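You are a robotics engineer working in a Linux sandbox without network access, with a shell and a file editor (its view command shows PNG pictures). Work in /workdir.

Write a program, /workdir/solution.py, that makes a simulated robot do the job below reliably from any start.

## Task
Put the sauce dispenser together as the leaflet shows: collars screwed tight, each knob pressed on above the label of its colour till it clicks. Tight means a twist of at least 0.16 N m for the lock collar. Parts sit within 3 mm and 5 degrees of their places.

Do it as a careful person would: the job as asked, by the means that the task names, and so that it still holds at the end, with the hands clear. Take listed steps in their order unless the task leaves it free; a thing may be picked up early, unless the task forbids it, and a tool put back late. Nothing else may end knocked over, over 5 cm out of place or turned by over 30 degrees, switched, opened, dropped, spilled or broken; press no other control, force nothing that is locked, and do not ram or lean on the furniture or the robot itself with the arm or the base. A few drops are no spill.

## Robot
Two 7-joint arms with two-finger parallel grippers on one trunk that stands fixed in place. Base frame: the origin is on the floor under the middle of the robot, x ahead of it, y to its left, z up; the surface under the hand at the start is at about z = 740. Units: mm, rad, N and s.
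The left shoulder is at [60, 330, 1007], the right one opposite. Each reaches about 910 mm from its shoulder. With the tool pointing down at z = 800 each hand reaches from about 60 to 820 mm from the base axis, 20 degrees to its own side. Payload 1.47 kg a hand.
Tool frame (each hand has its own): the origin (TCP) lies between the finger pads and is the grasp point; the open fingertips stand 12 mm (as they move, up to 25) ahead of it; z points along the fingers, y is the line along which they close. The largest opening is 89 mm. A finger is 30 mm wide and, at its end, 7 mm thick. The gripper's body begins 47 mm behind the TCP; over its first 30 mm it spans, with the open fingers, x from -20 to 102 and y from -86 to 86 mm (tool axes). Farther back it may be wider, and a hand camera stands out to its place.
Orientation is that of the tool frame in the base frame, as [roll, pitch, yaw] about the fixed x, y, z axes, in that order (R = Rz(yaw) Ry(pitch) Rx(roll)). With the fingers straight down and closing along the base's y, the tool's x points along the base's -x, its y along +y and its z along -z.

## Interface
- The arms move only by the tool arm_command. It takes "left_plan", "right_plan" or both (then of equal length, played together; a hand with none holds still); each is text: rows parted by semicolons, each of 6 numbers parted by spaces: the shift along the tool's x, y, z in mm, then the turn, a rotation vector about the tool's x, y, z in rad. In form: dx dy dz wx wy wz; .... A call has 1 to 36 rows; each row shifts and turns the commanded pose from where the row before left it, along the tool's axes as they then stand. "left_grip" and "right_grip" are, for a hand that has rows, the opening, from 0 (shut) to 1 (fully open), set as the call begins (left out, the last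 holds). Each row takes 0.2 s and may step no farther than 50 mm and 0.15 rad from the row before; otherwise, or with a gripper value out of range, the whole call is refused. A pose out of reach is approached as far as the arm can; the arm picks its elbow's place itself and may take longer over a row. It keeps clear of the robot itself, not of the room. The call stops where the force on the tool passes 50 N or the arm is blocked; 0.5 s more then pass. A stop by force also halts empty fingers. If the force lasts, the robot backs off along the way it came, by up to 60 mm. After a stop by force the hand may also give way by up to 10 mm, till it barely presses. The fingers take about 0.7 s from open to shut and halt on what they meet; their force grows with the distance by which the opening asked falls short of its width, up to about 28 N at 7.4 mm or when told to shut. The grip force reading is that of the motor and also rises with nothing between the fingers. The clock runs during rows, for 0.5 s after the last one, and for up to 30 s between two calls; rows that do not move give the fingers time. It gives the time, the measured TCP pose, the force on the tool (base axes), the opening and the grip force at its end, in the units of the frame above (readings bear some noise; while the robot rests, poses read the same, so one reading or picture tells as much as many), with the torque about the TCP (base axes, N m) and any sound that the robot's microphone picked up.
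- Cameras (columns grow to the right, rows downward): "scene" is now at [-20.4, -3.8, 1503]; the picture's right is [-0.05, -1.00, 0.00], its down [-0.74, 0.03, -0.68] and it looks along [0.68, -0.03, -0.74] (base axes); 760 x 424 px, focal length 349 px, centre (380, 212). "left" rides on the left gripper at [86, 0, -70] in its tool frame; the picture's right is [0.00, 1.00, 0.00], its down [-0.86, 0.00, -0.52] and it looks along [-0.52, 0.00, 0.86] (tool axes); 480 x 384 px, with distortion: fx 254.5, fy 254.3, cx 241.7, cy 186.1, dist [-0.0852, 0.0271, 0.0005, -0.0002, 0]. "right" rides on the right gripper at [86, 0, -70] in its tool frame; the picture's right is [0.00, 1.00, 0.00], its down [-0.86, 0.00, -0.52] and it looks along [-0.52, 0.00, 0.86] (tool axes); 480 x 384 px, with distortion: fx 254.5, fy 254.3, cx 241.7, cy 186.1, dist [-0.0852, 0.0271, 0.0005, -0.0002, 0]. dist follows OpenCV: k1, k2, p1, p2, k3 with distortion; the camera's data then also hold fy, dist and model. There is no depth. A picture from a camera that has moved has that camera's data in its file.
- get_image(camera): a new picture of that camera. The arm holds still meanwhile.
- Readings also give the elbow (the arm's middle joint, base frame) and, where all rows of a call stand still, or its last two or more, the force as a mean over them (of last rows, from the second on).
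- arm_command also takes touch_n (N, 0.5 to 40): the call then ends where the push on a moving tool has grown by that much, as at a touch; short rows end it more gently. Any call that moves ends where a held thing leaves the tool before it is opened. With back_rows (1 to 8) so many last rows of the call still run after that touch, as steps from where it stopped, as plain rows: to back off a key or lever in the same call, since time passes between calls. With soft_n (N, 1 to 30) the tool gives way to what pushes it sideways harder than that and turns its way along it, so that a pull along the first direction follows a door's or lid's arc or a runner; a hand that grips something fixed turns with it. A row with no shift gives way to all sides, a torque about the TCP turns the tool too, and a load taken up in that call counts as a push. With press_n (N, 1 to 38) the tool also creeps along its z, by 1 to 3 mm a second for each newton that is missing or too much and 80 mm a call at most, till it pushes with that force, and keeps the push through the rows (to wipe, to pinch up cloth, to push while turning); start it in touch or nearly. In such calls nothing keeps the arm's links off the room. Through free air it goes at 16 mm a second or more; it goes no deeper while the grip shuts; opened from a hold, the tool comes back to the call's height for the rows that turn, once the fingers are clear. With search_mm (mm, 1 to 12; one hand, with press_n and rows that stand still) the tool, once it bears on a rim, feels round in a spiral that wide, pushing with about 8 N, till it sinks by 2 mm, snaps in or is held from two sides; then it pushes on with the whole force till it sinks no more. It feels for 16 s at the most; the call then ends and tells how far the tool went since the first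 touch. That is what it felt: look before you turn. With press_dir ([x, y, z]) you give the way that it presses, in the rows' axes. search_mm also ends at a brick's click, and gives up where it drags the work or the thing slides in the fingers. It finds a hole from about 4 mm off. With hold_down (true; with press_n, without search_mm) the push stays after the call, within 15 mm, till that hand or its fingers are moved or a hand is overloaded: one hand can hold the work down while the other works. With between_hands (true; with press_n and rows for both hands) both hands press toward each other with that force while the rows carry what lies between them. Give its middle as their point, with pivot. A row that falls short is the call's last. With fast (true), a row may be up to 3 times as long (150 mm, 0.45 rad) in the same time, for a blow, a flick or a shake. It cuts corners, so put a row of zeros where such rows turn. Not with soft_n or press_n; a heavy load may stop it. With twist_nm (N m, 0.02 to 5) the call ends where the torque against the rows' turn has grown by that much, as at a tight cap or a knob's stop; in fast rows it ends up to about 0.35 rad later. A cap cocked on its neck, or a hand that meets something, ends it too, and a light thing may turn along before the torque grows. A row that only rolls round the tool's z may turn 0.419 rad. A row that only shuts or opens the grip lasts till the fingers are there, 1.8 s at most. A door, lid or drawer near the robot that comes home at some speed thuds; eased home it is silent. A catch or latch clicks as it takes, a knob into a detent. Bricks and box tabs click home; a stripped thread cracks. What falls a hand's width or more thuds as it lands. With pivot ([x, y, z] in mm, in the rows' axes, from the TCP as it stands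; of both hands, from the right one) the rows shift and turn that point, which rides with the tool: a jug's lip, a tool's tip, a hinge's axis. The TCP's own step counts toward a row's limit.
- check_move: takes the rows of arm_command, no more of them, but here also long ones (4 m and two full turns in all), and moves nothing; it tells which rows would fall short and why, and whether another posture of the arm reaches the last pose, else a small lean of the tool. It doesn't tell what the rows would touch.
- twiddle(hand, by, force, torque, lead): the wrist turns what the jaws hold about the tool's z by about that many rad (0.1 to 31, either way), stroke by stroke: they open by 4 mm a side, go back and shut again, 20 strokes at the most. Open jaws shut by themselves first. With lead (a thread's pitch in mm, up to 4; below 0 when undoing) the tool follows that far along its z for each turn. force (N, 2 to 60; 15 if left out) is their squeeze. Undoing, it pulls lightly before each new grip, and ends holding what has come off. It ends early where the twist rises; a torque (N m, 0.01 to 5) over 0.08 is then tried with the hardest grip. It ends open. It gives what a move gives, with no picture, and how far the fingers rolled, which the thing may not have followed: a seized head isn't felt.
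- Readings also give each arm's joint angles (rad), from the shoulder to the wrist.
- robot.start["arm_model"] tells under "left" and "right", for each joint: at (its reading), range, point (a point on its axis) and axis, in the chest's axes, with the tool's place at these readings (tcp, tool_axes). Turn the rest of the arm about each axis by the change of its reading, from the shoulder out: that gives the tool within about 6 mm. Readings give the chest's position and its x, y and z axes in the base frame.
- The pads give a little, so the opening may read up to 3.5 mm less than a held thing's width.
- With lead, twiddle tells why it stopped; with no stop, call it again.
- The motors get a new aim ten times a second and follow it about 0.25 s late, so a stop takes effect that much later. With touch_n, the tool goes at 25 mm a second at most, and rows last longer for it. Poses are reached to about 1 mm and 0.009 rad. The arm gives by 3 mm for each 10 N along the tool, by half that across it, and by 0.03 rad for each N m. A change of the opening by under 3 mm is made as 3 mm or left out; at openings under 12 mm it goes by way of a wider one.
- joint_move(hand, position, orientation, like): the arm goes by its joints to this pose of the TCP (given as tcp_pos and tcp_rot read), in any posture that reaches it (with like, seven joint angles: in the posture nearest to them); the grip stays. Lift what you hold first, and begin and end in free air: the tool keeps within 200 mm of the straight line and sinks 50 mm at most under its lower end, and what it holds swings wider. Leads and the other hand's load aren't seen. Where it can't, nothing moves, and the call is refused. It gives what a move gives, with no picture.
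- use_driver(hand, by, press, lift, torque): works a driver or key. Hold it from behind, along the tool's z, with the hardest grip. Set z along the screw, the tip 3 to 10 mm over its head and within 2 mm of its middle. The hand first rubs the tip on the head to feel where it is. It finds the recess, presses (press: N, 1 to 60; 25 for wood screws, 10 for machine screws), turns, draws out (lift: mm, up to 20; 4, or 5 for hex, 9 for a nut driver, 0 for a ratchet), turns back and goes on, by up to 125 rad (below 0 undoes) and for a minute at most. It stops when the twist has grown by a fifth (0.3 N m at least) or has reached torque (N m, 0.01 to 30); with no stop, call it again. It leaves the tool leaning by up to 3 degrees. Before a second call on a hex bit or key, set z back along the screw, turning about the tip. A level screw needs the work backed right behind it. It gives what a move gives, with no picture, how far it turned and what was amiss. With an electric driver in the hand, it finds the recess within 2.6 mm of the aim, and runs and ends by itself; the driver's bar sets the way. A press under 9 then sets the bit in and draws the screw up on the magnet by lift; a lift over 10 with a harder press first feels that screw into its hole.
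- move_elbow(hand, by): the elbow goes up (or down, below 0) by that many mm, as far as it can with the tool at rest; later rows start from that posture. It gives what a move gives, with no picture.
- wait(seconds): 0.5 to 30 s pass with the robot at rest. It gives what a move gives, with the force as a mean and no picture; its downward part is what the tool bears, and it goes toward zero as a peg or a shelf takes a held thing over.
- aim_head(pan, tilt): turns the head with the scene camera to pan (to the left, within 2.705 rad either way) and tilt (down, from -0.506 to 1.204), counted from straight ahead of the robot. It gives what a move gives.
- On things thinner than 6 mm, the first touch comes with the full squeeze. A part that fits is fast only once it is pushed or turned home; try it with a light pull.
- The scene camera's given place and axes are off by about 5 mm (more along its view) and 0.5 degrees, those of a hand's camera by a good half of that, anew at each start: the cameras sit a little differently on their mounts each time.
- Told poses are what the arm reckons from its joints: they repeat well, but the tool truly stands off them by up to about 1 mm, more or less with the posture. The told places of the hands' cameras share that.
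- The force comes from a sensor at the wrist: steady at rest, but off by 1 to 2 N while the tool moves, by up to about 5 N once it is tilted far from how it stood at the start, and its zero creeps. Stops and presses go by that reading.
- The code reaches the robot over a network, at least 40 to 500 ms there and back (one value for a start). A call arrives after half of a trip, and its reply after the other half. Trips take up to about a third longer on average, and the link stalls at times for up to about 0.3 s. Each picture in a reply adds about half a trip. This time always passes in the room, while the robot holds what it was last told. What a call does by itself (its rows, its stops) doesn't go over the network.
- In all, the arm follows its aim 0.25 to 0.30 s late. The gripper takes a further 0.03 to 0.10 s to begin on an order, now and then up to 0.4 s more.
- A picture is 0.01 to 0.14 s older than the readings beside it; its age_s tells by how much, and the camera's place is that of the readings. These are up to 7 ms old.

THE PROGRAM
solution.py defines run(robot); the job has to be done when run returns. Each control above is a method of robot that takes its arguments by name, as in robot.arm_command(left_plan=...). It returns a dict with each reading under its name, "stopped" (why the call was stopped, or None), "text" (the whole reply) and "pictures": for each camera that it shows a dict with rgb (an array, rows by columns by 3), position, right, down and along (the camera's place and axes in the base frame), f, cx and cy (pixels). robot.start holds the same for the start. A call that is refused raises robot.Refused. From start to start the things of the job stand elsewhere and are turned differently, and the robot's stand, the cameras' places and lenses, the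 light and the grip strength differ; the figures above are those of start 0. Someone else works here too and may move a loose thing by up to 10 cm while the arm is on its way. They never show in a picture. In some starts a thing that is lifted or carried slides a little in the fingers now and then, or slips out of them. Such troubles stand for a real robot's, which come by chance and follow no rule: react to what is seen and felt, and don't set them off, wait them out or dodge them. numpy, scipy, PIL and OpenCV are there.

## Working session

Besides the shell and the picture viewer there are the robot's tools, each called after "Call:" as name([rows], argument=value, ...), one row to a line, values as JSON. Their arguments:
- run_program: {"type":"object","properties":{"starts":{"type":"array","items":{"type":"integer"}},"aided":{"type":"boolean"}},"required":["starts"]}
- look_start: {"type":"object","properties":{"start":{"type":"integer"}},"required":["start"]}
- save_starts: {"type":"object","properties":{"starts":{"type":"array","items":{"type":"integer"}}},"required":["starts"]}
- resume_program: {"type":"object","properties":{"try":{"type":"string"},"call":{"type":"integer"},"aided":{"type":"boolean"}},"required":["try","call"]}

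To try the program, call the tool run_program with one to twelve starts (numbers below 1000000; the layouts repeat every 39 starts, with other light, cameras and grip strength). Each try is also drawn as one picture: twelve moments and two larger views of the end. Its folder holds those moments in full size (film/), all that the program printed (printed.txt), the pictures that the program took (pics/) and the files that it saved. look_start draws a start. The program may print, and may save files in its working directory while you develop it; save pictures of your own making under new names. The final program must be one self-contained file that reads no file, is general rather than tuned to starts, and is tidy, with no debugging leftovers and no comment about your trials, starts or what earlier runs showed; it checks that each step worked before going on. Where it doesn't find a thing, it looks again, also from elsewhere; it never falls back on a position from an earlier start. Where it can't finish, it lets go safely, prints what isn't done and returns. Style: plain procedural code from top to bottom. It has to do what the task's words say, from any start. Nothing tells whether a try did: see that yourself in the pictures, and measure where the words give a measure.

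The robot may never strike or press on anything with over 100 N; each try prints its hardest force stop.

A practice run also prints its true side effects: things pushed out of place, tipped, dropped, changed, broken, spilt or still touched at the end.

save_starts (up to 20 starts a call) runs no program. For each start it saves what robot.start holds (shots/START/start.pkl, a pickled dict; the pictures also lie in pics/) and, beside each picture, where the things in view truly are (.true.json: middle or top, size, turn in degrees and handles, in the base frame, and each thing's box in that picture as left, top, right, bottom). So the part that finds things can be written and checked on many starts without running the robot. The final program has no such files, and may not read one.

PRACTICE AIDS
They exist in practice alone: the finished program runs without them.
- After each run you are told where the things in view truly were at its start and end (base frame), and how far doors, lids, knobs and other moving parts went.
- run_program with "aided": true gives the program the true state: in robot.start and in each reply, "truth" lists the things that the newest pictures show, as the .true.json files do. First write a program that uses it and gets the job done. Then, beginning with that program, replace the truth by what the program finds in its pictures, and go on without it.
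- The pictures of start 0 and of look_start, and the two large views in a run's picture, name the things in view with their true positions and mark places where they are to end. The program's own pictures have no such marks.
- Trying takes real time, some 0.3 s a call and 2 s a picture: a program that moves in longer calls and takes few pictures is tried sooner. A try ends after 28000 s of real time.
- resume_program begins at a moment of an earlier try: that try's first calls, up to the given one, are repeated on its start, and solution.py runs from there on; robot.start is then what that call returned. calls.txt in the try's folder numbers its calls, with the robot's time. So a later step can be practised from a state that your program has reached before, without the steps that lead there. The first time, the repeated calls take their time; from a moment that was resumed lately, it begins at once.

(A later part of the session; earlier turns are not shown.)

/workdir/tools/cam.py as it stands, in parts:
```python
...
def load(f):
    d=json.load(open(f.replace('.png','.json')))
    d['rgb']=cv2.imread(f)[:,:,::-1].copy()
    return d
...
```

Call:
run_program(starts=[1,4,10,15,18,21,24,25,29,33,37,38], aided=true)

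```text
start 1: the program ran to its end; ended at 27 s after 23 calls; force stops 0; side effects: none; picture: runs/013_start1/film.png
truly, at the start (base frame, mm): sauce dispenser middle [532.0, -30.0, 784.0], turned -142.0 degrees; spout lid middle [667.0, 270.0, 777.0], turned -91.0 degrees; pump barrel middle [714.0, 156.0, 799.0], turned -91.0 degrees; valve ball middle [559.0, 282.0, 752.0], turned -112.0 degrees; pump spring middle [591.0, 153.0, 764.0], turned 138.0 degrees; pump plunger middle [639.0, 158.0, 791.0], turned -91.0 degrees; spout lid middle [661.0, -328.0, 777.0], turned -90.0 degrees; pump barrel middle [710.0, -215.0, 799.0], turned -90.0 degrees; valve ball middle [443.0, -264.0, 748.0], turned -43.0 degrees; pump spring middle [581.0, -194.0, 764.0], turned -68.0 degrees; pump plunger middle [635.0, -215.0, 791.0], turned -90.0 degrees; lock collar middle [452.0, 396.0, 748.0], turned -123.0 degrees; red pump knob middle [398.0, 266.0, 751.0], turned 177.0 degrees; lock collar middle [439.0, -370.0, 748.0], turned 92.0 degrees; yellow pump knob middle [541.0, -278.0, 755.0], turned 176.0 degrees; second pump tray middle [620.0, -285.0, 753.0], turned -90.0 degrees
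truly, at the end (base frame, mm): sauce dispenser middle [532.0, -30.0, 784.0], turned -142.0 degrees; spout lid middle [667.0, 270.0, 777.0], turned -91.0 degrees; pump barrel middle [714.0, 156.0, 799.0], turned -91.0 degrees; valve ball middle [559.0, 282.0, 752.0], turned -112.0 degrees; pump spring middle [591.0, 153.0, 764.0], turned 138.0 degrees; pump plunger middle [639.0, 158.0, 791.0], turned -91.0 degrees; spout lid middle [661.0, -328.0, 777.0], turned -90.0 degrees; pump barrel middle [710.0, -215.0, 799.0], turned -90.0 degrees; valve ball middle [443.0, -264.0, 748.0], turned -43.0 degrees; pump spring middle [581.0, -194.0, 764.0], turned -68.0 degrees; pump plunger middle [635.0, -215.0, 791.0], turned -90.0 degrees; lock collar middle [452.0, 396.0, 748.0], turned -123.0 degrees; red pump knob middle [398.0, 266.0, 751.0], turned 177.0 degrees; lock collar middle [439.0, -370.0, 748.0], turned 92.0 degrees; yellow pump knob middle [541.0, -278.0, 755.0], turned 176.0 degrees; second pump tray middle [620.0, -285.0, 753.0], turned -90.0 degrees

start 4: the program ran to its end; ended at 32 s after 23 calls; force stops 0; side effects: none; picture: runs/013_start4/film.png
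truly, at the start (base frame, mm): sauce dispenser middle [612.0, 16.0, 784.0], turned -93.0 degrees; spout lid middle [717.0, 318.0, 777.0], turned -92.0 degrees; pump barrel middle [762.0, 203.0, 799.0], turned -92.0 degrees; valve ball middle [590.0, 301.0, 752.0], turned 120.0 degrees; pump spring middle [570.0, 206.0, 764.0], turned 78.0 degrees; pump plunger middle [654.0, 203.0, 791.0], turned -28.0 degrees; spout lid middle [711.0, -278.0, 777.0], turned -90.0 degrees; pump barrel middle [760.0, -165.0, 799.0], turned -90.0 degrees; valve ball middle [514.0, -279.0, 748.0], turned 92.0 degrees; pump spring middle [567.0, -184.0, 764.0], turned -150.0 degrees; pump plunger middle [660.0, -149.0, 791.0], turned -146.0 degrees; lock collar middle [512.0, 253.0, 748.0], turned 47.0 degrees; red pump knob middle [455.0, 357.0, 751.0], turned -107.0 degrees; lock collar middle [496.0, -214.0, 748.0], turned -110.0 degrees; yellow pump knob middle [572.0, -253.0, 755.0], turned -167.0 degrees; first pump tray middle [675.0, 276.0, 753.0], turned -92.0 degrees
truly, at the end (base frame, mm): sauce dispenser middle [612.0, 16.0, 784.0], turned -93.0 degrees; spout lid middle [717.0, 318.0, 777.0], turned -92.0 degrees; pump barrel middle [762.0, 203.0, 799.0], turned -92.0 degrees; valve ball middle [590.0, 301.0, 752.0], turned 120.0 degrees; pump spring middle [570.0, 206.0, 764.0], turned 78.0 degrees; pump plunger middle [654.0, 203.0, 791.0], turned -28.0 degrees; spout lid middle [711.0, -278.0, 777.0], turned -90.0 degrees; pump barrel middle [760.0, -165.0, 799.0], turned -90.0 degrees; valve ball middle [514.0, -279.0, 748.0], turned 92.0 degrees; pump spring middle [567.0, -184.0, 764.0], turned -150.0 degrees; pump plunger middle [660.0, -149.0, 791.0],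 turned -146.0 degrees; lock collar middle [512.0, 253.0, 748.0], turned 47.0 degrees; red pump knob middle [455.0, 357.0, 751.0], turned -107.0 degrees; lock collar middle [496.0, -214.0, 748.0], turned -110.0 degrees; yellow pump knob middle [572.0, -253.0, 755.0], turned -167.0 degrees; first pump tray middle [675.0, 276.0, 753.0], turned -92.0 degrees

start 10: the program ran to its end; ended at 27 s after 23 calls; force stops 0; side effects: none; picture: runs/013_start10/film.png
truly, at the start (base frame, mm): sauce dispenser middle [605.0, -147.0, 784.0], turned 1.0 degrees; spout lid middle [711.0, 168.0, 777.0], turned -90.0 degrees; pump barrel middle [760.0, 55.0, 799.0], turned -90.0 degrees; valve ball middle [540.0, 223.0, 752.0], turned -103.0 degrees; pump spring middle [549.0, 34.0, 764.0], turned 172.0 degrees; pump plunger middle [685.0, 55.0, 791.0], turned -90.0 degrees; spout lid middle [711.0, -428.0, 777.0], turned -90.0 degrees; pump barrel middle [760.0, -315.0, 799.0], turned -90.0 degrees; valve ball middle [558.0, -396.0, 752.0], turned -18.0 degrees; pump spring middle [567.0, -291.0, 764.0], turned -122.0 degrees; pump plunger middle [705.0, -337.0, 791.0], turned -67.0 degrees; lock collar middle [610.0, 198.0, 752.0], turned -17.0 degrees; red pump knob middle [474.0, 185.0, 751.0], turned -1.0 degrees; lock collar middle [610.0, -400.0, 752.0], turned -90.0 degrees; yellow pump knob middle [488.0, -372.0, 751.0], turned 114.0 degrees; second pump tray middle [670.0, -385.0, 753.0], turned -90.0 degrees
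truly, at the end (base frame, mm): sauce dispenser middle [605.0, -147.0, 784.0], turned 1.0 degrees; spout lid middle [711.0, 168.0, 777.0], turned -90.0 degrees; pump barrel middle [760.0, 55.0, 799.0], turned -90.0 degrees; valve ball middle [540.0, 223.0, 752.0], turned -103.0 degrees; pump spring middle [549.0, 34.0, 764.0], turned 172.0 degrees; pump plunger middle [685.0, 55.0, 791.0], turned -90.0 degrees; spout lid middle [711.0, -428.0, 777.0], turned -90.0 degrees; pump barrel middle [760.0, -315.0, 799.0], turned -90.0 degrees; valve ball middle [558.0, -396.0, 752.0], turned -18.0 degrees; pump spring middle [567.0, -291.0, 764.0], turned -122.0 degrees; pump plunger middle [705.0, -337.0, 791.0], turned -67.0 degrees; lock collar middle [610.0, 198.0, 752.0], turned -17.0 degrees; red pump knob middle [474.0, 185.0, 751.0], turned -1.0 degrees; lock collar middle [610.0, -400.0, 752.0], turned -90.0 degrees; yellow pump knob middle [488.0, -372.0, 751.0], turned 114.0 degrees; second pump tray middle [670.0, -385.0, 753.0], turned -90.0 degrees

start 15: the program ran to its end; ended at 25 s after 23 calls; force stops 0; side effects: none; picture: runs/013_start15/film.png
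truly, at the start (base frame, mm): sauce dispenser middle [582.0, -64.0, 784.0], turned 12.0 degrees; spout lid middle [711.0, 218.0, 777.0], turned -90.0 degrees; pump barrel middle [566.0, 93.0, 799.0], turned 100.0 degrees; valve ball middle [453.0, 236.0, 748.0], turned 124.0 degrees; pump spring middle [700.0, 131.0, 764.0], turned -30.0 degrees; pump plunger middle [658.0, 132.0, 791.0], turned 178.0 degrees; spout lid middle [711.0, -378.0, 777.0], turned -90.0 degrees; pump barrel middle [760.0, -265.0, 799.0], turned -90.0 degrees; valve ball middle [588.0, -346.0, 752.0], turned -30.0 degrees; pump spring middle [580.0, -253.0, 764.0], turned 134.0 degrees; pump plunger middle [650.0, -251.0, 791.0], turned 47.0 degrees; lock collar middle [565.0, 341.0, 748.0], turned -108.0 degrees; red pump knob middle [553.0, 244.0, 755.0], turned 144.0 degrees; lock collar middle [491.0, -309.0, 748.0], turned -63.0 degrees; yellow pump knob middle [498.0, -387.0, 751.0], turned -45.0 degrees; second pump tray middle [670.0, -335.0, 753.0], turned -90.0 degrees
truly, at the end (base frame, mm): sauce dispenser middle [582.0, -64.0, 784.0], turned 12.0 degrees; spout lid middle [711.0, 218.0, 777.0], turned -90.0 degrees; pump barrel middle [566.0, 93.0, 799.0], turned 100.0 degrees; valve ball middle [453.0, 236.0, 748.0], turned 124.0 degrees; pump spring middle [700.0, 131.0, 764.0], turned -30.0 degrees; pump plunger middle [658.0, 132.0, 791.0], turned 178.0 degrees; spout lid middle [711.0, -378.0, 777.0], turned -90.0 degrees; pump barrel middle [760.0, -265.0, 799.0], turned -90.0 degrees; valve ball middle [588.0, -346.0, 752.0], turned -30.0 degrees; pump spring middle [580.0, -253.0, 764.0], turned 134.0 degrees; pump plunger middle [650.0, -251.0, 791.0], turned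 47.0 degrees; lock collar middle [565.0, 341.0, 748.0], turned -108.0 degrees; red pump knob middle [553.0, 244.0, 755.0], turned 144.0 degrees; lock collar middle [491.0, -309.0, 748.0], turned -63.0 degrees; yellow pump knob middle [498.0, -387.0, 751.0], turned -45.0 degrees; second pump tray middle [670.0, -335.0, 753.0], turned -90.0 degrees

start 18: the program ran to its end; ended at 26 s after 23 calls; force stops 0; side effects: none; picture: runs/013_start18/film.png
truly, at the start (base frame, mm): sauce dispenser middle [697.0, -127.0, 784.0], turned -94.0 degrees; spout lid middle [761.0, 168.0, 777.0], turned -90.0 degrees; pump barrel middle [612.0, 53.0, 799.0], turned -65.0 degrees; valve ball middle [519.0, 145.0, 748.0], turned -73.0 degrees; pump spring middle [760.0, 32.0, 764.0], turned 69.0 degrees; pump plunger middle [714.0, 78.0, 791.0], turned 134.0 degrees; spout lid middle [761.0, -428.0, 777.0], turned -90.0 degrees; pump barrel middle [810.0, -315.0, 799.0], turned -90.0 degrees; valve ball middle [617.0, -398.0, 752.0], turned -106.0 degrees; pump spring middle [665.0, -310.0, 764.0], turned -90.0 degrees; pump plunger middle [623.0, -306.0, 791.0], turned 156.0 degrees; lock collar middle [625.0, 310.0, 748.0], turned -76.0 degrees; red pump knob middle [561.0, 199.0, 751.0], turned -55.0 degrees; lock collar middle [619.0, -451.0, 752.0], turned 43.0 degrees; yellow pump knob middle [536.0, -425.0, 751.0], turned 151.0 degrees; second pump tray middle [720.0, -385.0, 753.0], turned -90.0 degrees
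truly, at the end (base frame, mm): sauce dispenser middle [697.0, -127.0, 784.0], turned -94.0 degrees; spout lid middle [761.0, 168.0, 777.0], turned -90.0 degrees; pump barrel middle [612.0, 53.0, 799.0], turned -65.0 degrees; valve ball middle [519.0, 145.0, 748.0], turned -73.0 degrees; pump spring middle [760.0, 32.0, 764.0], turned 69.0 degrees; pump plunger middle [714.0, 78.0, 791.0], turned 134.0 degrees; spout lid middle [761.0, -428.0, 777.0], turned -90.0 degrees; pump barrel middle [810.0, -315.0, 799.0], turned -90.0 degrees; valve ball middle [617.0, -398.0, 752.0], turned -106.0 degrees; pump spring middle [665.0, -310.0, 764.0], turned -90.0 degrees; pump plunger middle [623.0, -306.0, 791.0], turned 156.0 degrees; lock collar middle [625.0, 310.0, 748.0], turned -76.0 degrees; red pump knob middle [561.0, 199.0, 751.0], turned -55.0 degrees; lock collar middle [619.0, -451.0, 752.0], turned 43.0 degrees; yellow pump knob middle [536.0, -425.0, 751.0], turned 151.0 degrees; second pump tray middle [720.0, -385.0, 753.0], turned -90.0 degrees

start 21: the program ran to its end; ended at 33 s after 23 calls; force stops 0; side effects: none; picture: runs/013_start21/film.png
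truly, at the start (base frame, mm): sauce dispenser middle [606.0, -134.0, 784.0], turned 166.0 degrees; spout lid middle [661.0, 168.0, 777.0], turned -90.0 degrees; pump barrel middle [710.0, 55.0, 799.0], turned -90.0 degrees; valve ball middle [509.0, 315.0, 748.0], turned -50.0 degrees; pump spring middle [534.0, 60.0, 764.0], turned -131.0 degrees; pump plunger middle [635.0, 55.0, 791.0], turned -90.0 degrees; spout lid middle [661.0, -428.0, 777.0], turned -90.0 degrees; pump barrel middle [508.0, -326.0, 799.0], turned -45.0 degrees; valve ball middle [497.0, -375.0, 752.0], turned 89.0 degrees; pump spring middle [683.0, -291.0, 764.0], turned 59.0 degrees; pump plunger middle [775.0, -391.0, 787.0], turned -82.0 degrees; lock collar middle [523.0, 138.0, 752.0], turned 56.0 degrees; red pump knob middle [422.0, 198.0, 751.0], turned 32.0 degrees; lock collar middle [515.0, -432.0, 752.0], turned 176.0 degrees; yellow pump knob middle [437.0, -359.0, 751.0], turned -50.0 degrees; first pump tray middle [620.0, 125.0, 753.0], turned -90.0 degrees
truly, at the end (base frame, mm): sauce dispenser middle [606.0, -134.0, 784.0], turned 166.0 degrees; spout lid middle [661.0, 168.0, 777.0], turned -90.0 degrees; pump barrel middle [710.0, 55.0, 799.0], turned -90.0 degrees; valve ball middle [509.0, 315.0, 748.0], turned -50.0 degrees; pump spring middle [534.0, 60.0, 764.0], turned -131.0 degrees; pump plunger middle [635.0, 55.0, 791.0], turned -90.0 degrees; spout lid middle [661.0, -428.0, 777.0], turned -90.0 degrees; pump barrel middle [508.0, -326.0, 799.0], turned -45.0 degrees; valve ball middle [497.0, -375.0, 752.0], turned 89.0 degrees; pump spring middle [683.0, -291.0, 764.0], turned 59.0 degrees; lock collar middle [523.0, 138.0, 752.0], turned 56.0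 degrees; red pump knob middle [422.0, 198.0, 751.0], turned 32.0 degrees; lock collar middle [515.0, -432.0, 752.0], turned 176.0 degrees; yellow pump knob middle [437.0, -359.0, 751.0], turned -50.0 degrees; second pump tray middle [620.0, -385.0, 753.0], turned -90.0 degrees; teal t-shirt middle [708.0, 359.0, 788.0], its own corners (two of the hem, then the upper outer ends) [[716.0, 265.0, 748.0], [689.0, 369.0, 746.0], [837.0, 278.0, 756.0], [648.0, 290.0, 745.0]], the middle of its top edge [740.0, 469.0, 749.0], 12% lying open

start 24: the program ran to its end; ended at 26 s after 23 calls; force stops 0; side effects: none; picture: runs/013_start24/film.png
truly, at the start (base frame, mm): sauce dispenser middle [622.0, 71.0, 784.0], turned -91.0 degrees; spout lid middle [712.0, 372.0, 777.0], turned -90.0 degrees; pump barrel middle [762.0, 259.0, 799.0], turned -90.0 degrees; valve ball middle [559.0, 332.0, 752.0], turned 165.0 degrees; pump spring middle [549.0, 235.0, 764.0], turned 139.0 degrees; pump plunger middle [663.0, 238.0, 791.0], turned 148.0 degrees; spout lid middle [711.0, -228.0, 777.0], turned -90.0 degrees; pump barrel middle [760.0, -115.0, 799.0], turned -90.0 degrees; valve ball middle [547.0, -180.0, 752.0], turned -163.0 degrees; pump spring middle [640.0, -117.0, 764.0], turned 127.0 degrees; pump plunger middle [556.0, -105.0, 791.0], turned -123.0 degrees; lock collar middle [478.0, 385.0, 748.0], turned 162.0 degrees; red pump knob middle [594.0, 506.0, 751.0], turned -104.0 degrees; lock collar middle [574.0, -269.0, 752.0], turned 86.0 degrees; yellow pump knob middle [493.0, -277.0, 751.0], turned 99.0 degrees; second pump tray middle [670.0, -185.0, 753.0], turned -90.0 degrees
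truly, at the end (base frame, mm): sauce dispenser middle [622.0, 71.0, 784.0], turned -91.0 degrees; spout lid middle [712.0, 372.0, 777.0], turned -90.0 degrees; pump barrel middle [762.0, 259.0, 799.0], turned -90.0 degrees; valve ball middle [559.0, 332.0, 752.0], turned 165.0 degrees; pump spring middle [549.0, 235.0, 764.0], turned 139.0 degrees; pump plunger middle [663.0, 238.0, 791.0], turned 148.0 degrees; spout lid middle [711.0, -228.0, 777.0], turned -90.0 degrees; pump barrel middle [760.0, -115.0, 799.0], turned -90.0 degrees; valve ball middle [547.0, -180.0, 752.0], turned -163.0 degrees; pump spring middle [640.0, -117.0, 764.0], turned 127.0 degrees; pump plunger middle [556.0, -105.0, 791.0], turned -123.0 degrees; lock collar middle [478.0, 385.0, 748.0], turned 162.0 degrees; red pump knob middle [594.0, 506.0, 751.0], turned -104.0 degrees; lock collar middle [574.0, -269.0, 752.0], turned 86.0 degrees; yellow pump knob middle [493.0, -277.0, 751.0], turned 99.0 degrees; cane basket middle [595.0, -428.0, 760.0], turned -90.0 degrees

start 25: the program ran to its end; ended at 28 s after 23 calls; force stops 0; side effects: none; picture: runs/013_start25/film.png
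truly, at the start (base frame, mm): sauce dispenser middle [613.0, 74.0, 784.0], turned -22.0 degrees; spout lid middle [661.0, 368.0, 777.0], turned -90.0 degrees; pump barrel middle [710.0, 255.0, 799.0], turned -90.0 degrees; valve ball middle [541.0, 505.0, 748.0], turned 151.0 degrees; pump spring middle [570.0, 281.0, 764.0], turned -144.0 degrees; pump plunger middle [500.0, 262.0, 791.0], turned -179.0 degrees; spout lid middle [661.0, -228.0, 777.0], turned -90.0 degrees; pump barrel middle [710.0, -115.0, 799.0], turned -90.0 degrees; valve ball middle [398.0, -193.0, 748.0], turned -15.0 degrees; pump spring middle [578.0, -103.0, 764.0], turned -169.0 degrees; pump plunger middle [521.0, -130.0, 791.0], turned -64.0 degrees; lock collar middle [424.0, 466.0, 748.0], turned -114.0 degrees; red pump knob middle [410.0, 339.0, 751.0], turned -12.0 degrees; lock collar middle [524.0, -249.0, 752.0], turned 158.0 degrees; yellow pump knob middle [446.0, -276.0, 751.0], turned -69.0 degrees; first pump tray middle [620.0, 325.0, 753.0], turned -90.0 degrees
truly, at the end (base frame, mm): sauce dispenser middle [613.0, 74.0, 784.0], turned -22.0 degrees; spout lid middle [661.0, 368.0, 777.0], turned -90.0 degrees; pump barrel middle [710.0, 255.0, 799.0], turned -90.0 degrees; valve ball middle [541.0, 505.0, 748.0], turned 151.0 degrees; pump spring middle [570.0, 281.0, 764.0], turned -144.0 degrees; pump plunger middle [500.0, 262.0, 791.0], turned -179.0 degrees; spout lid middle [661.0, -228.0, 777.0], turned -90.0 degrees; pump barrel middle [710.0, -115.0, 799.0], turned -90.0 degrees; valve ball middle [398.0, -193.0, 748.0], turned -15.0 degrees; pump spring middle [578.0, -103.0, 764.0], turned -169.0 degrees; pump plunger middle [521.0, -130.0, 791.0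], turned -64.0 degrees; lock collar middle [424.0, 466.0, 748.0], turned -114.0 degrees; red pump knob middle [410.0, 339.0, 751.0], turned -12.0 degrees; lock collar middle [524.0, -249.0, 752.0], turned 158.0 degrees; yellow pump knob middle [446.0, -276.0, 751.0], turned -69.0 degrees; cane basket middle [545.0, -428.0, 760.0], turned -90.0 degrees

start 29: the program ran to its end; ended at 30 s after 23 calls; force stops 0; side effects: none; picture: runs/013_start29/film.png
truly, at the start (base frame, mm): sauce dispenser middle [597.0, -134.0, 784.0], turned -16.0 degrees; spout lid middle [711.0, 168.0, 777.0], turned -90.0 degrees; pump barrel middle [760.0, 55.0, 799.0], turned -90.0 degrees; valve ball middle [495.0, 106.0, 748.0], turned -161.0 degrees; pump spring middle [653.0, 30.0, 764.0], turned -31.0 degrees; pump plunger middle [550.0, 47.0, 791.0], turned 167.0 degrees; spout lid middle [713.0, -414.0, 777.0], turned -91.0 degrees; pump barrel middle [764.0, -301.0, 799.0], turned -91.0 degrees; valve ball middle [588.0, -397.0, 752.0], turned 156.0 degrees; pump spring middle [717.0, -277.0, 764.0], turned 88.0 degrees; pump plunger middle [576.0, -299.0, 791.0], turned 118.0 degrees; lock collar middle [475.0, 230.0, 748.0], turned -141.0 degrees; red pump knob middle [554.0, 139.0, 755.0], turned 25.0 degrees; lock collar middle [584.0, -451.0, 752.0], turned 64.0 degrees; yellow pump knob middle [489.0, -397.0, 751.0], turned -120.0 degrees
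truly, at the end (base frame, mm): sauce dispenser middle [597.0, -134.0, 784.0], turned -16.0 degrees; spout lid middle [711.0, 168.0, 777.0], turned -90.0 degrees; pump barrel middle [760.0, 55.0, 799.0], turned -90.0 degrees; valve ball middle [495.0, 106.0, 748.0], turned -161.0 degrees; pump spring middle [653.0, 30.0, 764.0], turned -31.0 degrees; pump plunger middle [550.0, 47.0, 791.0], turned 167.0 degrees; spout lid middle [713.0, -414.0, 777.0], turned -91.0 degrees; pump barrel middle [764.0, -301.0, 799.0], turned -91.0 degrees; valve ball middle [588.0, -397.0, 752.0], turned 156.0 degrees; pump spring middle [717.0, -277.0, 764.0], turned 88.0 degrees; pump plunger middle [576.0, -299.0, 791.0], turned 118.0 degrees; lock collar middle [475.0, 230.0, 748.0], turned -141.0 degrees; red pump knob middle [554.0, 139.0, 755.0], turned 25.0 degrees; lock collar middle [584.0, -451.0, 752.0], turned 64.0 degrees; yellow pump knob middle [489.0, -397.0, 751.0], turned -120.0 degrees; second pump tray middle [673.0, -370.0, 753.0], turned -91.0 degrees

start 33: the program ran to its end; ended at 31 s after 23 calls; force stops 0; side effects: none; picture: runs/013_start33/film.png
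truly, at the start (base frame, mm): sauce dispenser middle [690.0, 18.0, 784.0], turned -172.0 degrees; spout lid middle [711.0, 318.0, 777.0], turned -90.0 degrees; pump barrel middle [760.0, 205.0, 799.0], turned -90.0 degrees; valve ball middle [595.0, 425.0, 748.0], turned 119.0 degrees; pump spring middle [824.0, 257.0, 760.0], turned 97.0 degrees; pump plunger middle [547.0, 190.0, 791.0], turned 65.0 degrees; spout lid middle [718.0, -269.0, 777.0], turned -85.0 degrees; pump barrel middle [757.0, -152.0, 799.0], turned -85.0 degrees; valve ball middle [594.0, -224.0, 752.0], turned -22.0 degrees; pump spring middle [633.0, -149.0, 764.0], turned 113.0 degrees; pump plunger middle [682.0, -159.0, 791.0], turned -85.0 degrees; lock collar middle [610.0, 290.0, 752.0], turned -90.0 degrees; red pump knob middle [510.0, 321.0, 751.0], turned 0.0 degrees; lock collar middle [615.0, -250.0, 752.0], turned -85.0 degrees; yellow pump knob middle [559.0, -278.0, 755.0], turned -1.0 degrees; cane basket middle [595.0, -478.0, 760.0], turned -90.0 degrees
truly, at the end (base frame, mm): sauce dispenser middle [690.0, 18.0, 784.0], turned -172.0 degrees; spout lid middle [711.0, 318.0, 777.0], turned -90.0 degrees; pump barrel middle [760.0, 205.0, 799.0], turned -90.0 degrees; valve ball middle [595.0, 425.0, 748.0], turned 119.0 degrees; pump spring middle [824.0, 257.0, 760.0], turned 97.0 degrees; pump plunger middle [547.0, 190.0, 791.0], turned 65.0 degrees; spout lid middle [718.0, -269.0, 777.0], turned -85.0 degrees; pump barrel middle [757.0, -152.0, 799.0], turned -85.0 degrees; valve ball middle [594.0, -224.0, 752.0], turned -22.0 degrees; pump spring middle [633.0, -149.0, 764.0], turned 113.0 degrees; pump plunger middle [682.0, -159.0, 791.0], turned -85.0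 degrees; lock collar middle [610.0, 290.0, 752.0], turned -90.0 degrees; red pump knob middle [510.0, 321.0, 751.0], turned 0.0 degrees; lock collar middle [615.0, -250.0, 752.0], turned -85.0 degrees; yellow pump knob middle [559.0, -278.0, 755.0], turned -1.0 degrees; first pump tray middle [670.0, 275.0, 753.0], turned -90.0 degrees

start 37: the program ran to its end; ended at 30 s after 23 calls; force stops 0; side effects: none; picture: runs/013_start37/film.png
truly, at the start (base frame, mm): sauce dispenser middle [706.0, -57.0, 784.0], turned 12.0 degrees; spout lid middle [759.0, 212.0, 777.0], turned -91.0 degrees; pump barrel middle [807.0, 99.0, 799.0], turned -91.0 degrees; valve ball middle [649.0, 233.0, 752.0], turned 146.0 degrees; pump spring middle [619.0, 78.0, 764.0], turned 126.0 degrees; pump plunger middle [669.0, 118.0, 791.0], turned 7.0 degrees; spout lid middle [761.0, -378.0, 777.0], turned -90.0 degrees; pump barrel middle [810.0, -265.0, 799.0], turned -90.0 degrees; valve ball middle [615.0, -305.0, 754.0], turned -90.0 degrees; pump spring middle [721.0, -291.0, 764.0], turned 107.0 degrees; pump plunger middle [622.0, -242.0, 791.0], turned 23.0 degrees; lock collar middle [532.0, 241.0, 748.0], turned -92.0 degrees; red pump knob middle [567.0, 367.0, 751.0], turned -48.0 degrees; lock collar middle [609.0, -361.0, 752.0], turned 127.0 degrees; yellow pump knob middle [539.0, -330.0, 751.0], turned -118.0 degrees; first pump tray middle [718.0, 170.0, 753.0], turned -91.0 degrees
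truly, at the end (base frame, mm): sauce dispenser middle [706.0, -57.0, 784.0], turned 12.0 degrees; spout lid middle [759.0, 212.0, 777.0], turned -91.0 degrees; pump barrel middle [807.0, 99.0, 799.0], turned -91.0 degrees; valve ball middle [649.0, 233.0, 752.0], turned 146.0 degrees; pump spring middle [619.0, 78.0, 764.0], turned 126.0 degrees; pump plunger middle [669.0, 118.0, 791.0], turned 7.0 degrees; spout lid middle [761.0, -378.0, 777.0], turned -90.0 degrees; pump barrel middle [810.0, -265.0, 799.0], turned -90.0 degrees; valve ball middle [615.0, -305.0, 754.0], turned -90.0 degrees; pump spring middle [721.0, -291.0, 764.0], turned 107.0 degrees; pump plunger middle [622.0, -242.0, 791.0], turned 23.0 degrees; lock collar middle [532.0, 241.0, 748.0], turned -92.0 degrees; red pump knob middle [567.0, 367.0, 751.0], turned -48.0 degrees; lock collar middle [609.0, -361.0, 752.0], turned 127.0 degrees; yellow pump knob middle [539.0, -330.0, 751.0], turned -118.0 degrees; second pump tray middle [720.0, -335.0, 753.0], turned -90.0 degrees

start 38: the program ran to its end; ended at 28 s after 23 calls; force stops 0; side effects: none; picture: runs/013_start38/film.png
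truly, at the start (base frame, mm): sauce dispenser middle [572.0, -48.0, 784.0], turned 1.0 degrees; spout lid middle [661.0, 268.0, 777.0], turned -90.0 degrees; pump barrel middle [710.0, 155.0, 799.0], turned -90.0 degrees; valve ball middle [538.0, 384.0, 748.0], turned 92.0 degrees; pump spring middle [565.0, 150.0, 764.0], turned -90.0 degrees; pump plunger middle [635.0, 155.0, 791.0], turned -90.0 degrees; spout lid middle [661.0, -328.0, 777.0], turned -90.0 degrees; pump barrel middle [710.0, -215.0, 799.0], turned -90.0 degrees; valve ball middle [507.0, -384.0, 752.0], turned -159.0 degrees; pump spring middle [588.0, -205.0, 764.0], turned 95.0 degrees; pump plunger middle [638.0, -159.0, 787.0], turned 110.0 degrees; lock collar middle [431.0, 309.0, 748.0], turned 74.0 degrees; red pump knob middle [436.0, 215.0, 751.0], turned -4.0 degrees; lock collar middle [439.0, -318.0, 748.0], turned -94.0 degrees; yellow pump knob middle [446.0, -378.0, 751.0], turned -91.0 degrees; first pump tray middle [620.0, 225.0, 753.0], turned -90.0 degrees
truly, at the end (base frame, mm): sauce dispenser middle [572.0, -48.0, 784.0], turned 1.0 degrees; spout lid middle [661.0, 268.0, 777.0], turned -90.0 degrees; pump barrel middle [710.0, 155.0, 799.0], turned -90.0 degrees; valve ball middle [538.0, 384.0, 748.0], turned 92.0 degrees; pump spring middle [565.0, 150.0, 764.0], turned -90.0 degrees; pump plunger middle [635.0, 155.0, 791.0], turned -90.0 degrees; spout lid middle [661.0, -328.0, 777.0], turned -90.0 degrees; pump barrel middle [710.0, -215.0, 799.0], turned -90.0 degrees; valve ball middle [507.0, -384.0, 752.0], turned -159.0 degrees; pump spring middle [588.0, -205.0, 764.0], turned 95.0 degrees; pump plunger middle [638.0, -159.0, 787.0], turned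 110.0 degrees; lock collar middle [431.0, 309.0, 748.0], turned 74.0 degrees; red pump knob middle [436.0, 215.0, 751.0], turned -4.0 degrees; lock collar middle [439.0, -318.0, 748.0], turned -94.0 degrees; yellow pump knob middle [446.0, -378.0, 751.0], turned -91.0 degrees; second pump tray middle [620.0, -285.0, 753.0], turned -90.0 degrees
```

```bash
cd /workdir; ls; cat tools/survey0.py; cat tools/cam.py; cat tools/mont.py
```

```text
pics
runs
shots
solution.py
src
start0
tools
import numpy as np, cv2, pickle, time
from scipy.spatial.transform import Rotation as Rot
S={}
SIDE={'left':1,'right':-1}
def note(r):
    S['r']=r;return r
def tool(p,psi,th=0.0,roll=0.0):
    T=np.eye(4);T[:3,:3]=Rot.from_euler('ZYX',[psi,-th,roll]).as_matrix()@np.diag([1.,-1,-1]);T[:3,3]=p;return T
def pose(h):
    r=S['r'];T=np.eye(4);T[:3,:3]=Rot.from_euler('xyz',r[h+'_tcp_rot']).as_matrix();T[:3,3]=r[h+'_tcp_pos'];return T
def coords(h,T):
    psi,th,roll=Rot.from_matrix(T[:3,:3]@np.diag([1.,-1,-1])).as_euler('ZYX')
    return np.r_[T[:3,3],psi,-th,roll]
def rows(h,A,B,n):
    a,b=coords(h,A),coords(h,B);out=[];P=A
    for k in range(1,n+1):
        c=a+(b-a)*k/n;Q=tool(c[:3],*c[3:]);D=np.linalg.inv(P)@Q;P=Q
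        out.append(np.r_[D[:3,3],Rot.from_matrix(D[:3,:3]).as_rotvec()])
    return out
def txt(rows): return '; '.join(' '.join(f'{v:.4f}' for v in r) for r in rows)
def both(robot,G,**kw):
    n=1
    for h in G:
        d=coords(h,G[h])-coords(h,pose(h));n=max(n,int(np.ceil(max(np.linalg.norm(d[:3])/48,np.linalg.norm(d[3:])/0.145))))
    return note(robot.arm_command(**{h+'_plan':txt(rows(h,pose(h),G[h],n)) for h in G},**kw))
def camera_at(c,psi,th):
    T=tool([0,0,0],psi,th);T[:3,3]=c-T[:3,:3]@[86,0,-70];return T
def run(robot):
    note(robot.start);D=[];t0=time.time()
    def snap(h):
        r=robot.get_image(camera=h);D.append(dict(hand=h,pic=r['pictures'][h],tool=pose(h),width=S['r'][h+'_width'],truth=r.get('truth')))
    for h,s in SIDE.items():
        D.append(dict(hand=h,pic=robot.start['pictures'][h],tool=pose(h),width=S['r'][h+'_width'],truth=robot.start.get('truth')))
    for h,s in SIDE.items():
        T=camera_at([540,390*s,1070],0,0.45)
        note(robot.joint_move(hand=h,position=T[:3,3].tolist(),orientation=Rot.from_matrix(T[:3,:3]).as_euler('xyz').tolist(),like=[0.3,-0.6,-0.4,2.3,-0.3,0.8,0.0]))
    for c,psi,th in (([540,390],0,.45),([740,390],0,.45),([640,400],1.4,.15),([760,130],0,.4),([620,85],-1.4,.1),([570,130],0,.45)):
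        r=both(robot,{h:camera_at([c[0],c[1]*s,1070],psi*s,th) for h,s in SIDE.items()})
        for h in SIDE: snap(h)
    r=both(robot,{h:camera_at([520,280*s,1070],0,.45) for h,s in SIDE.items()},left_grip=0.45,right_grip=0.2)
    for h in SIDE: snap(h)
    pickle.dump(D,open('survey.pkl','wb'))
import json,cv2,numpy as np
def load(f):
    d=json.load(open(f.replace('.png','.json')))
    d['rgb']=cv2.imread(f)[:,:,::-1].copy()
    return d
def proj(d,P):
    R=np.array([d['right'],d['down'],d['along']])
    q=(np.asarray(P,float)-d['position'])@R.T
    x,y=q[...,0]/q[...,2],q[...,1]/q[...,2]
    if 'dist' in d:
        k1,k2,p1,p2,k3=d['dist'];r2=x*x+y*y;k=1+k1*r2+k2*r2*r2+k3*r2**3
        x,y=x*k+2*p1*x*y+p2*(r2+2*x*x),y*k+p1*(r2+2*y*y)+2*p2*x*y
    return np.stack([d['f']*x+d['cx'],d.get('fy',d['f'])*y+d['cy']],-1)
def ortho(d,c,u,v,hu,hv,res=0.2,grid=10):
    a=np.arange(-hu,hu,res);b=np.arange(hv,-hv,-res)
    P=np.array(c,float)+a[None,:,None]*np.array(u,float)+b[:,None,None]*np.array(v,float)
    uv=proj(d,P).astype(np.float32)
    im=cv2.remap(d['rgb'],uv[...,0],uv[...,1],cv2.INTER_CUBIC)[:,:,::-1].copy()
    if grid:
        for g in np.arange(-(hu//grid)*grid,hu,grid):
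            for k in np.arange(-(hv//grid)*grid,hv,grid):
                cv2.circle(im,(int(round((g+hu)/res)),int(round((hv-k)/res))),2 if (g==0 or k==0) else 1,(0,0,255),-1)
    return im
import sys,cv2,numpy as np
# usage: mont.py out cols scale files...
out=sys.argv[1];cols=int(sys.argv[2]);sc=float(sys.argv[3]);fs=sys.argv[4:]
ims=[]
for f in fs:
    crop=None
    if '@' in f:
        f,c=f.split('@');crop=[int(v) for v in c.split(',')]
    im=cv2.imread(f)
    if crop: im=im[crop[1]:crop[3],crop[0]:crop[2]]
    im=cv2.resize(im,None,fx=sc,fy=sc,interpolation=cv2.INTER_CUBIC if sc>1 else cv2.INTER_AREA)
    lab='/'.join(f.split('/')[-3:]).replace('pics/','').replace('.png','')[-34:]
    cv2.putText(im,lab,(3,12),cv2.FONT_HERSHEY_SIMPLEX,0.4,(0,0,0),3);cv2.putText(im,lab,(3,12),cv2.FONT_HERSHEY_SIMPLEX,0.4,(0,255,255),1)
    ims.append(im)
h=max(i.shape[0] for i in ims);w=max(i.shape[1] for i in ims)
rows=(len(ims)+cols-1)//cols
M=np.zeros((rows*h,cols*w,3),np.uint8)
for k,i in enumerate(ims): M[(k//cols)*h:(k//cols)*h+i.shape[0],(k%cols)*w:(k%cols)*w+i.shape[1]]=i
cv2.imwrite(out,M)
```

```bash
cd /workdir; ls runs; ls runs/013_start1; python3 -c "
import pickle
d=pickle.load(open('runs/013_start1/survey.pkl','rb'))
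print(len(d))
e=d[2]
print(e.keys())
print({k:(v if k!='rgb' else v.shape) for k,v in e['pic'].items()})
print(e['tool'])
import json
print(json.dumps(e['truth'])[:3000])
"; cat tools/lay.py
```

```text
002_start1
004_start0
005_start2
006_start2
007_start2
008_start2
009_start2
010_start2
011_start37
012_start0
012_start19
012_start23
012_start6
013_start1
013_start10
013_start15
013_start18
013_start21
013_start24
013_start25
013_start29
013_start33
013_start37
013_start38
013_start4
calls.txt
film
film.png
pics
printed.txt
solution.py
survey.pkl
16
dict_keys(['hand', 'pic', 'tool', 'width', 'truth'])
{'position': array([ 541.7,  390.8, 1069.3]), 'right': array([-3.4e-03, -1.0e+00,  4.0e-04]), 'down': array([-0.9955,  0.0033,  0.0952]), 'along': array([-9.520e-02, -1.000e-04, -9.955e-01]), 'f': 254.5, 'cx': 241.7, 'cy': 186.1, 'fy': 254.3, 'dist': array([-0.0852,  0.0271,  0.0005, -0.0002,  0.    ]), 'model': 'radial', 'age_s': 0.024, 'rgb': (384, 480, 3)}
[[ 9.01313429e-01 -1.74328278e-03  4.33164014e-01  4.92700000e+02]
 [-1.80262926e-03 -9.99998338e-01 -2.73674443e-04  3.90200000e+02]
 [ 4.33163771e-01 -5.34167676e-04 -9.01315074e-01  9.69300000e+02]
 [ 0.00000000e+00  0.00000000e+00  0.00000000e+00  1.00000000e+00]]
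[{"name": "sauce dispenser", "centre": [532.0, -30.0, 784.0], "size": [240.0, 140.0, 88.0], "yaw": -142.0, "tilt": 0, "foot_top_z": [740.0, 828.0]}, {"name": "spout lid", "centre": [667.0, 270.0, 777.0], "size": [116.0, 168.0, 65.0], "yaw": -91.0, "tilt": 0, "foot_top_z": [744.0, 809.0]}, {"name": "pump barrel", "centre": [714.0, 156.0, 799.0], "size": [40.0, 40.0, 110.0], "yaw": -91.0, "tilt": 0, "foot_top_z": [744.0, 854.0]}, {"name": "valve ball", "centre": [559.0, 282.0, 752.0], "size": [16.0, 16.0, 16.0], "yaw": -112.0, "tilt": 0, "foot_top_z": [744.0, 760.0]}, {"name": "pump spring", "centre": [591.0, 153.0, 764.0], "size": [25.0, 24.0, 40.0], "yaw": 138.0, "tilt": 0, "foot_top_z": [744.0, 784.0]}, {"name": "pump plunger", "centre": [639.0, 158.0, 791.0], "size": [25.0, 25.0, 95.0], "yaw": -91.0, "tilt": 0, "foot_top_z": [744.0, 839.0]}, {"name": "spout lid", "centre": [661.0, -328.0, 777.0], "size": [116.0, 168.0, 65.0], "yaw": -90.0, "tilt": 0, "foot_top_z": [744.0, 809.0]}, {"name": "pump barrel", "centre": [710.0, -215.0, 799.0], "size": [40.0, 40.0, 110.0], "yaw": -90.0, "tilt": 0, "foot_top_z": [744.0, 854.0]}, {"name": "valve ball", "centre": [443.0, -264.0, 748.0], "size": [16.0, 16.0, 16.0], "yaw": -43.0, "tilt": 0, "foot_top_z": [740.0, 756.0]}, {"name": "pump spring", "centre": [581.0, -194.0, 764.0], "size": [25.0, 24.0, 40.0], "yaw": -68.0, "tilt": 0, "foot_top_z": [744.0, 784.0]}, {"name": "pump plunger", "centre": [635.0, -215.0, 791.0], "size": [25.0, 25.0, 95.0], "yaw": -90.0, "tilt": 0, "foot_top_z": [744.0, 839.0]}, {"name": "lock collar", "centre": [452.0, 396.0, 748.0], "size": [44.0, 42.0, 17.0], "yaw": -123.0, "tilt": 0, "foot_top_z": [740.0, 757.0]}, {"name": "red pump knob", "centre": [398.0, 266.0, 751.0], "size": [36.0, 36.0, 23.0], "yaw":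 177.0, "tilt": 0, "foot_top_z": [740.0, 763.0]}, {"name": "lock collar", "centre": [439.0, -370.0, 748.0], "size": [44.0, 42.0, 17.0], "yaw": 92.0, "tilt": 0, "foot_top_z": [740.0, 757.0]}, {"name": "yellow pump knob", "centre": [541.0, -278.0, 755.0], "size": [36.0, 36.0, 23.0], "yaw": 176.0, "tilt": 0, "foot_top_z": [744.0, 767.0]}, {"name": "cane basket", "centre": [545.0, -528.0, 760.0], "size": [214.0, 214.0, 40.0], "yaw": -90.0, "tilt": 0, "foot_top_z": [740.0, 780.0]}]
import json,sys,glob,pickle
for s in range(0,39):
    try: d=pickle.load(open(f'shots/{s}/start.pkl','rb'))
    except Exception: continue
    th={}
    for c in ('scene','left','right'):
        for t in json.load(open(f'shots/{s}/pics/000_{c}.true.json'))['things']:
            th[(t['name'],tuple(t['centre']))]=t
    print(s, 'L',d['left_tcp_pos'],'R',d['right_tcp_pos'],d['pictures']['scene']['position'],d['pictures']['scene']['f'],d['pictures']['left']['f'])
    print('   '+'; '.join(f"{k[0].replace('pump ','')} {int(k[1][0])},{int(k[1][1])},{int(k[1][2])} y{int(t.get('yaw',999))}"+(f" T{t['tilt']}" if t.get('tilt') else '') for k,t in sorted(th.items())))
```

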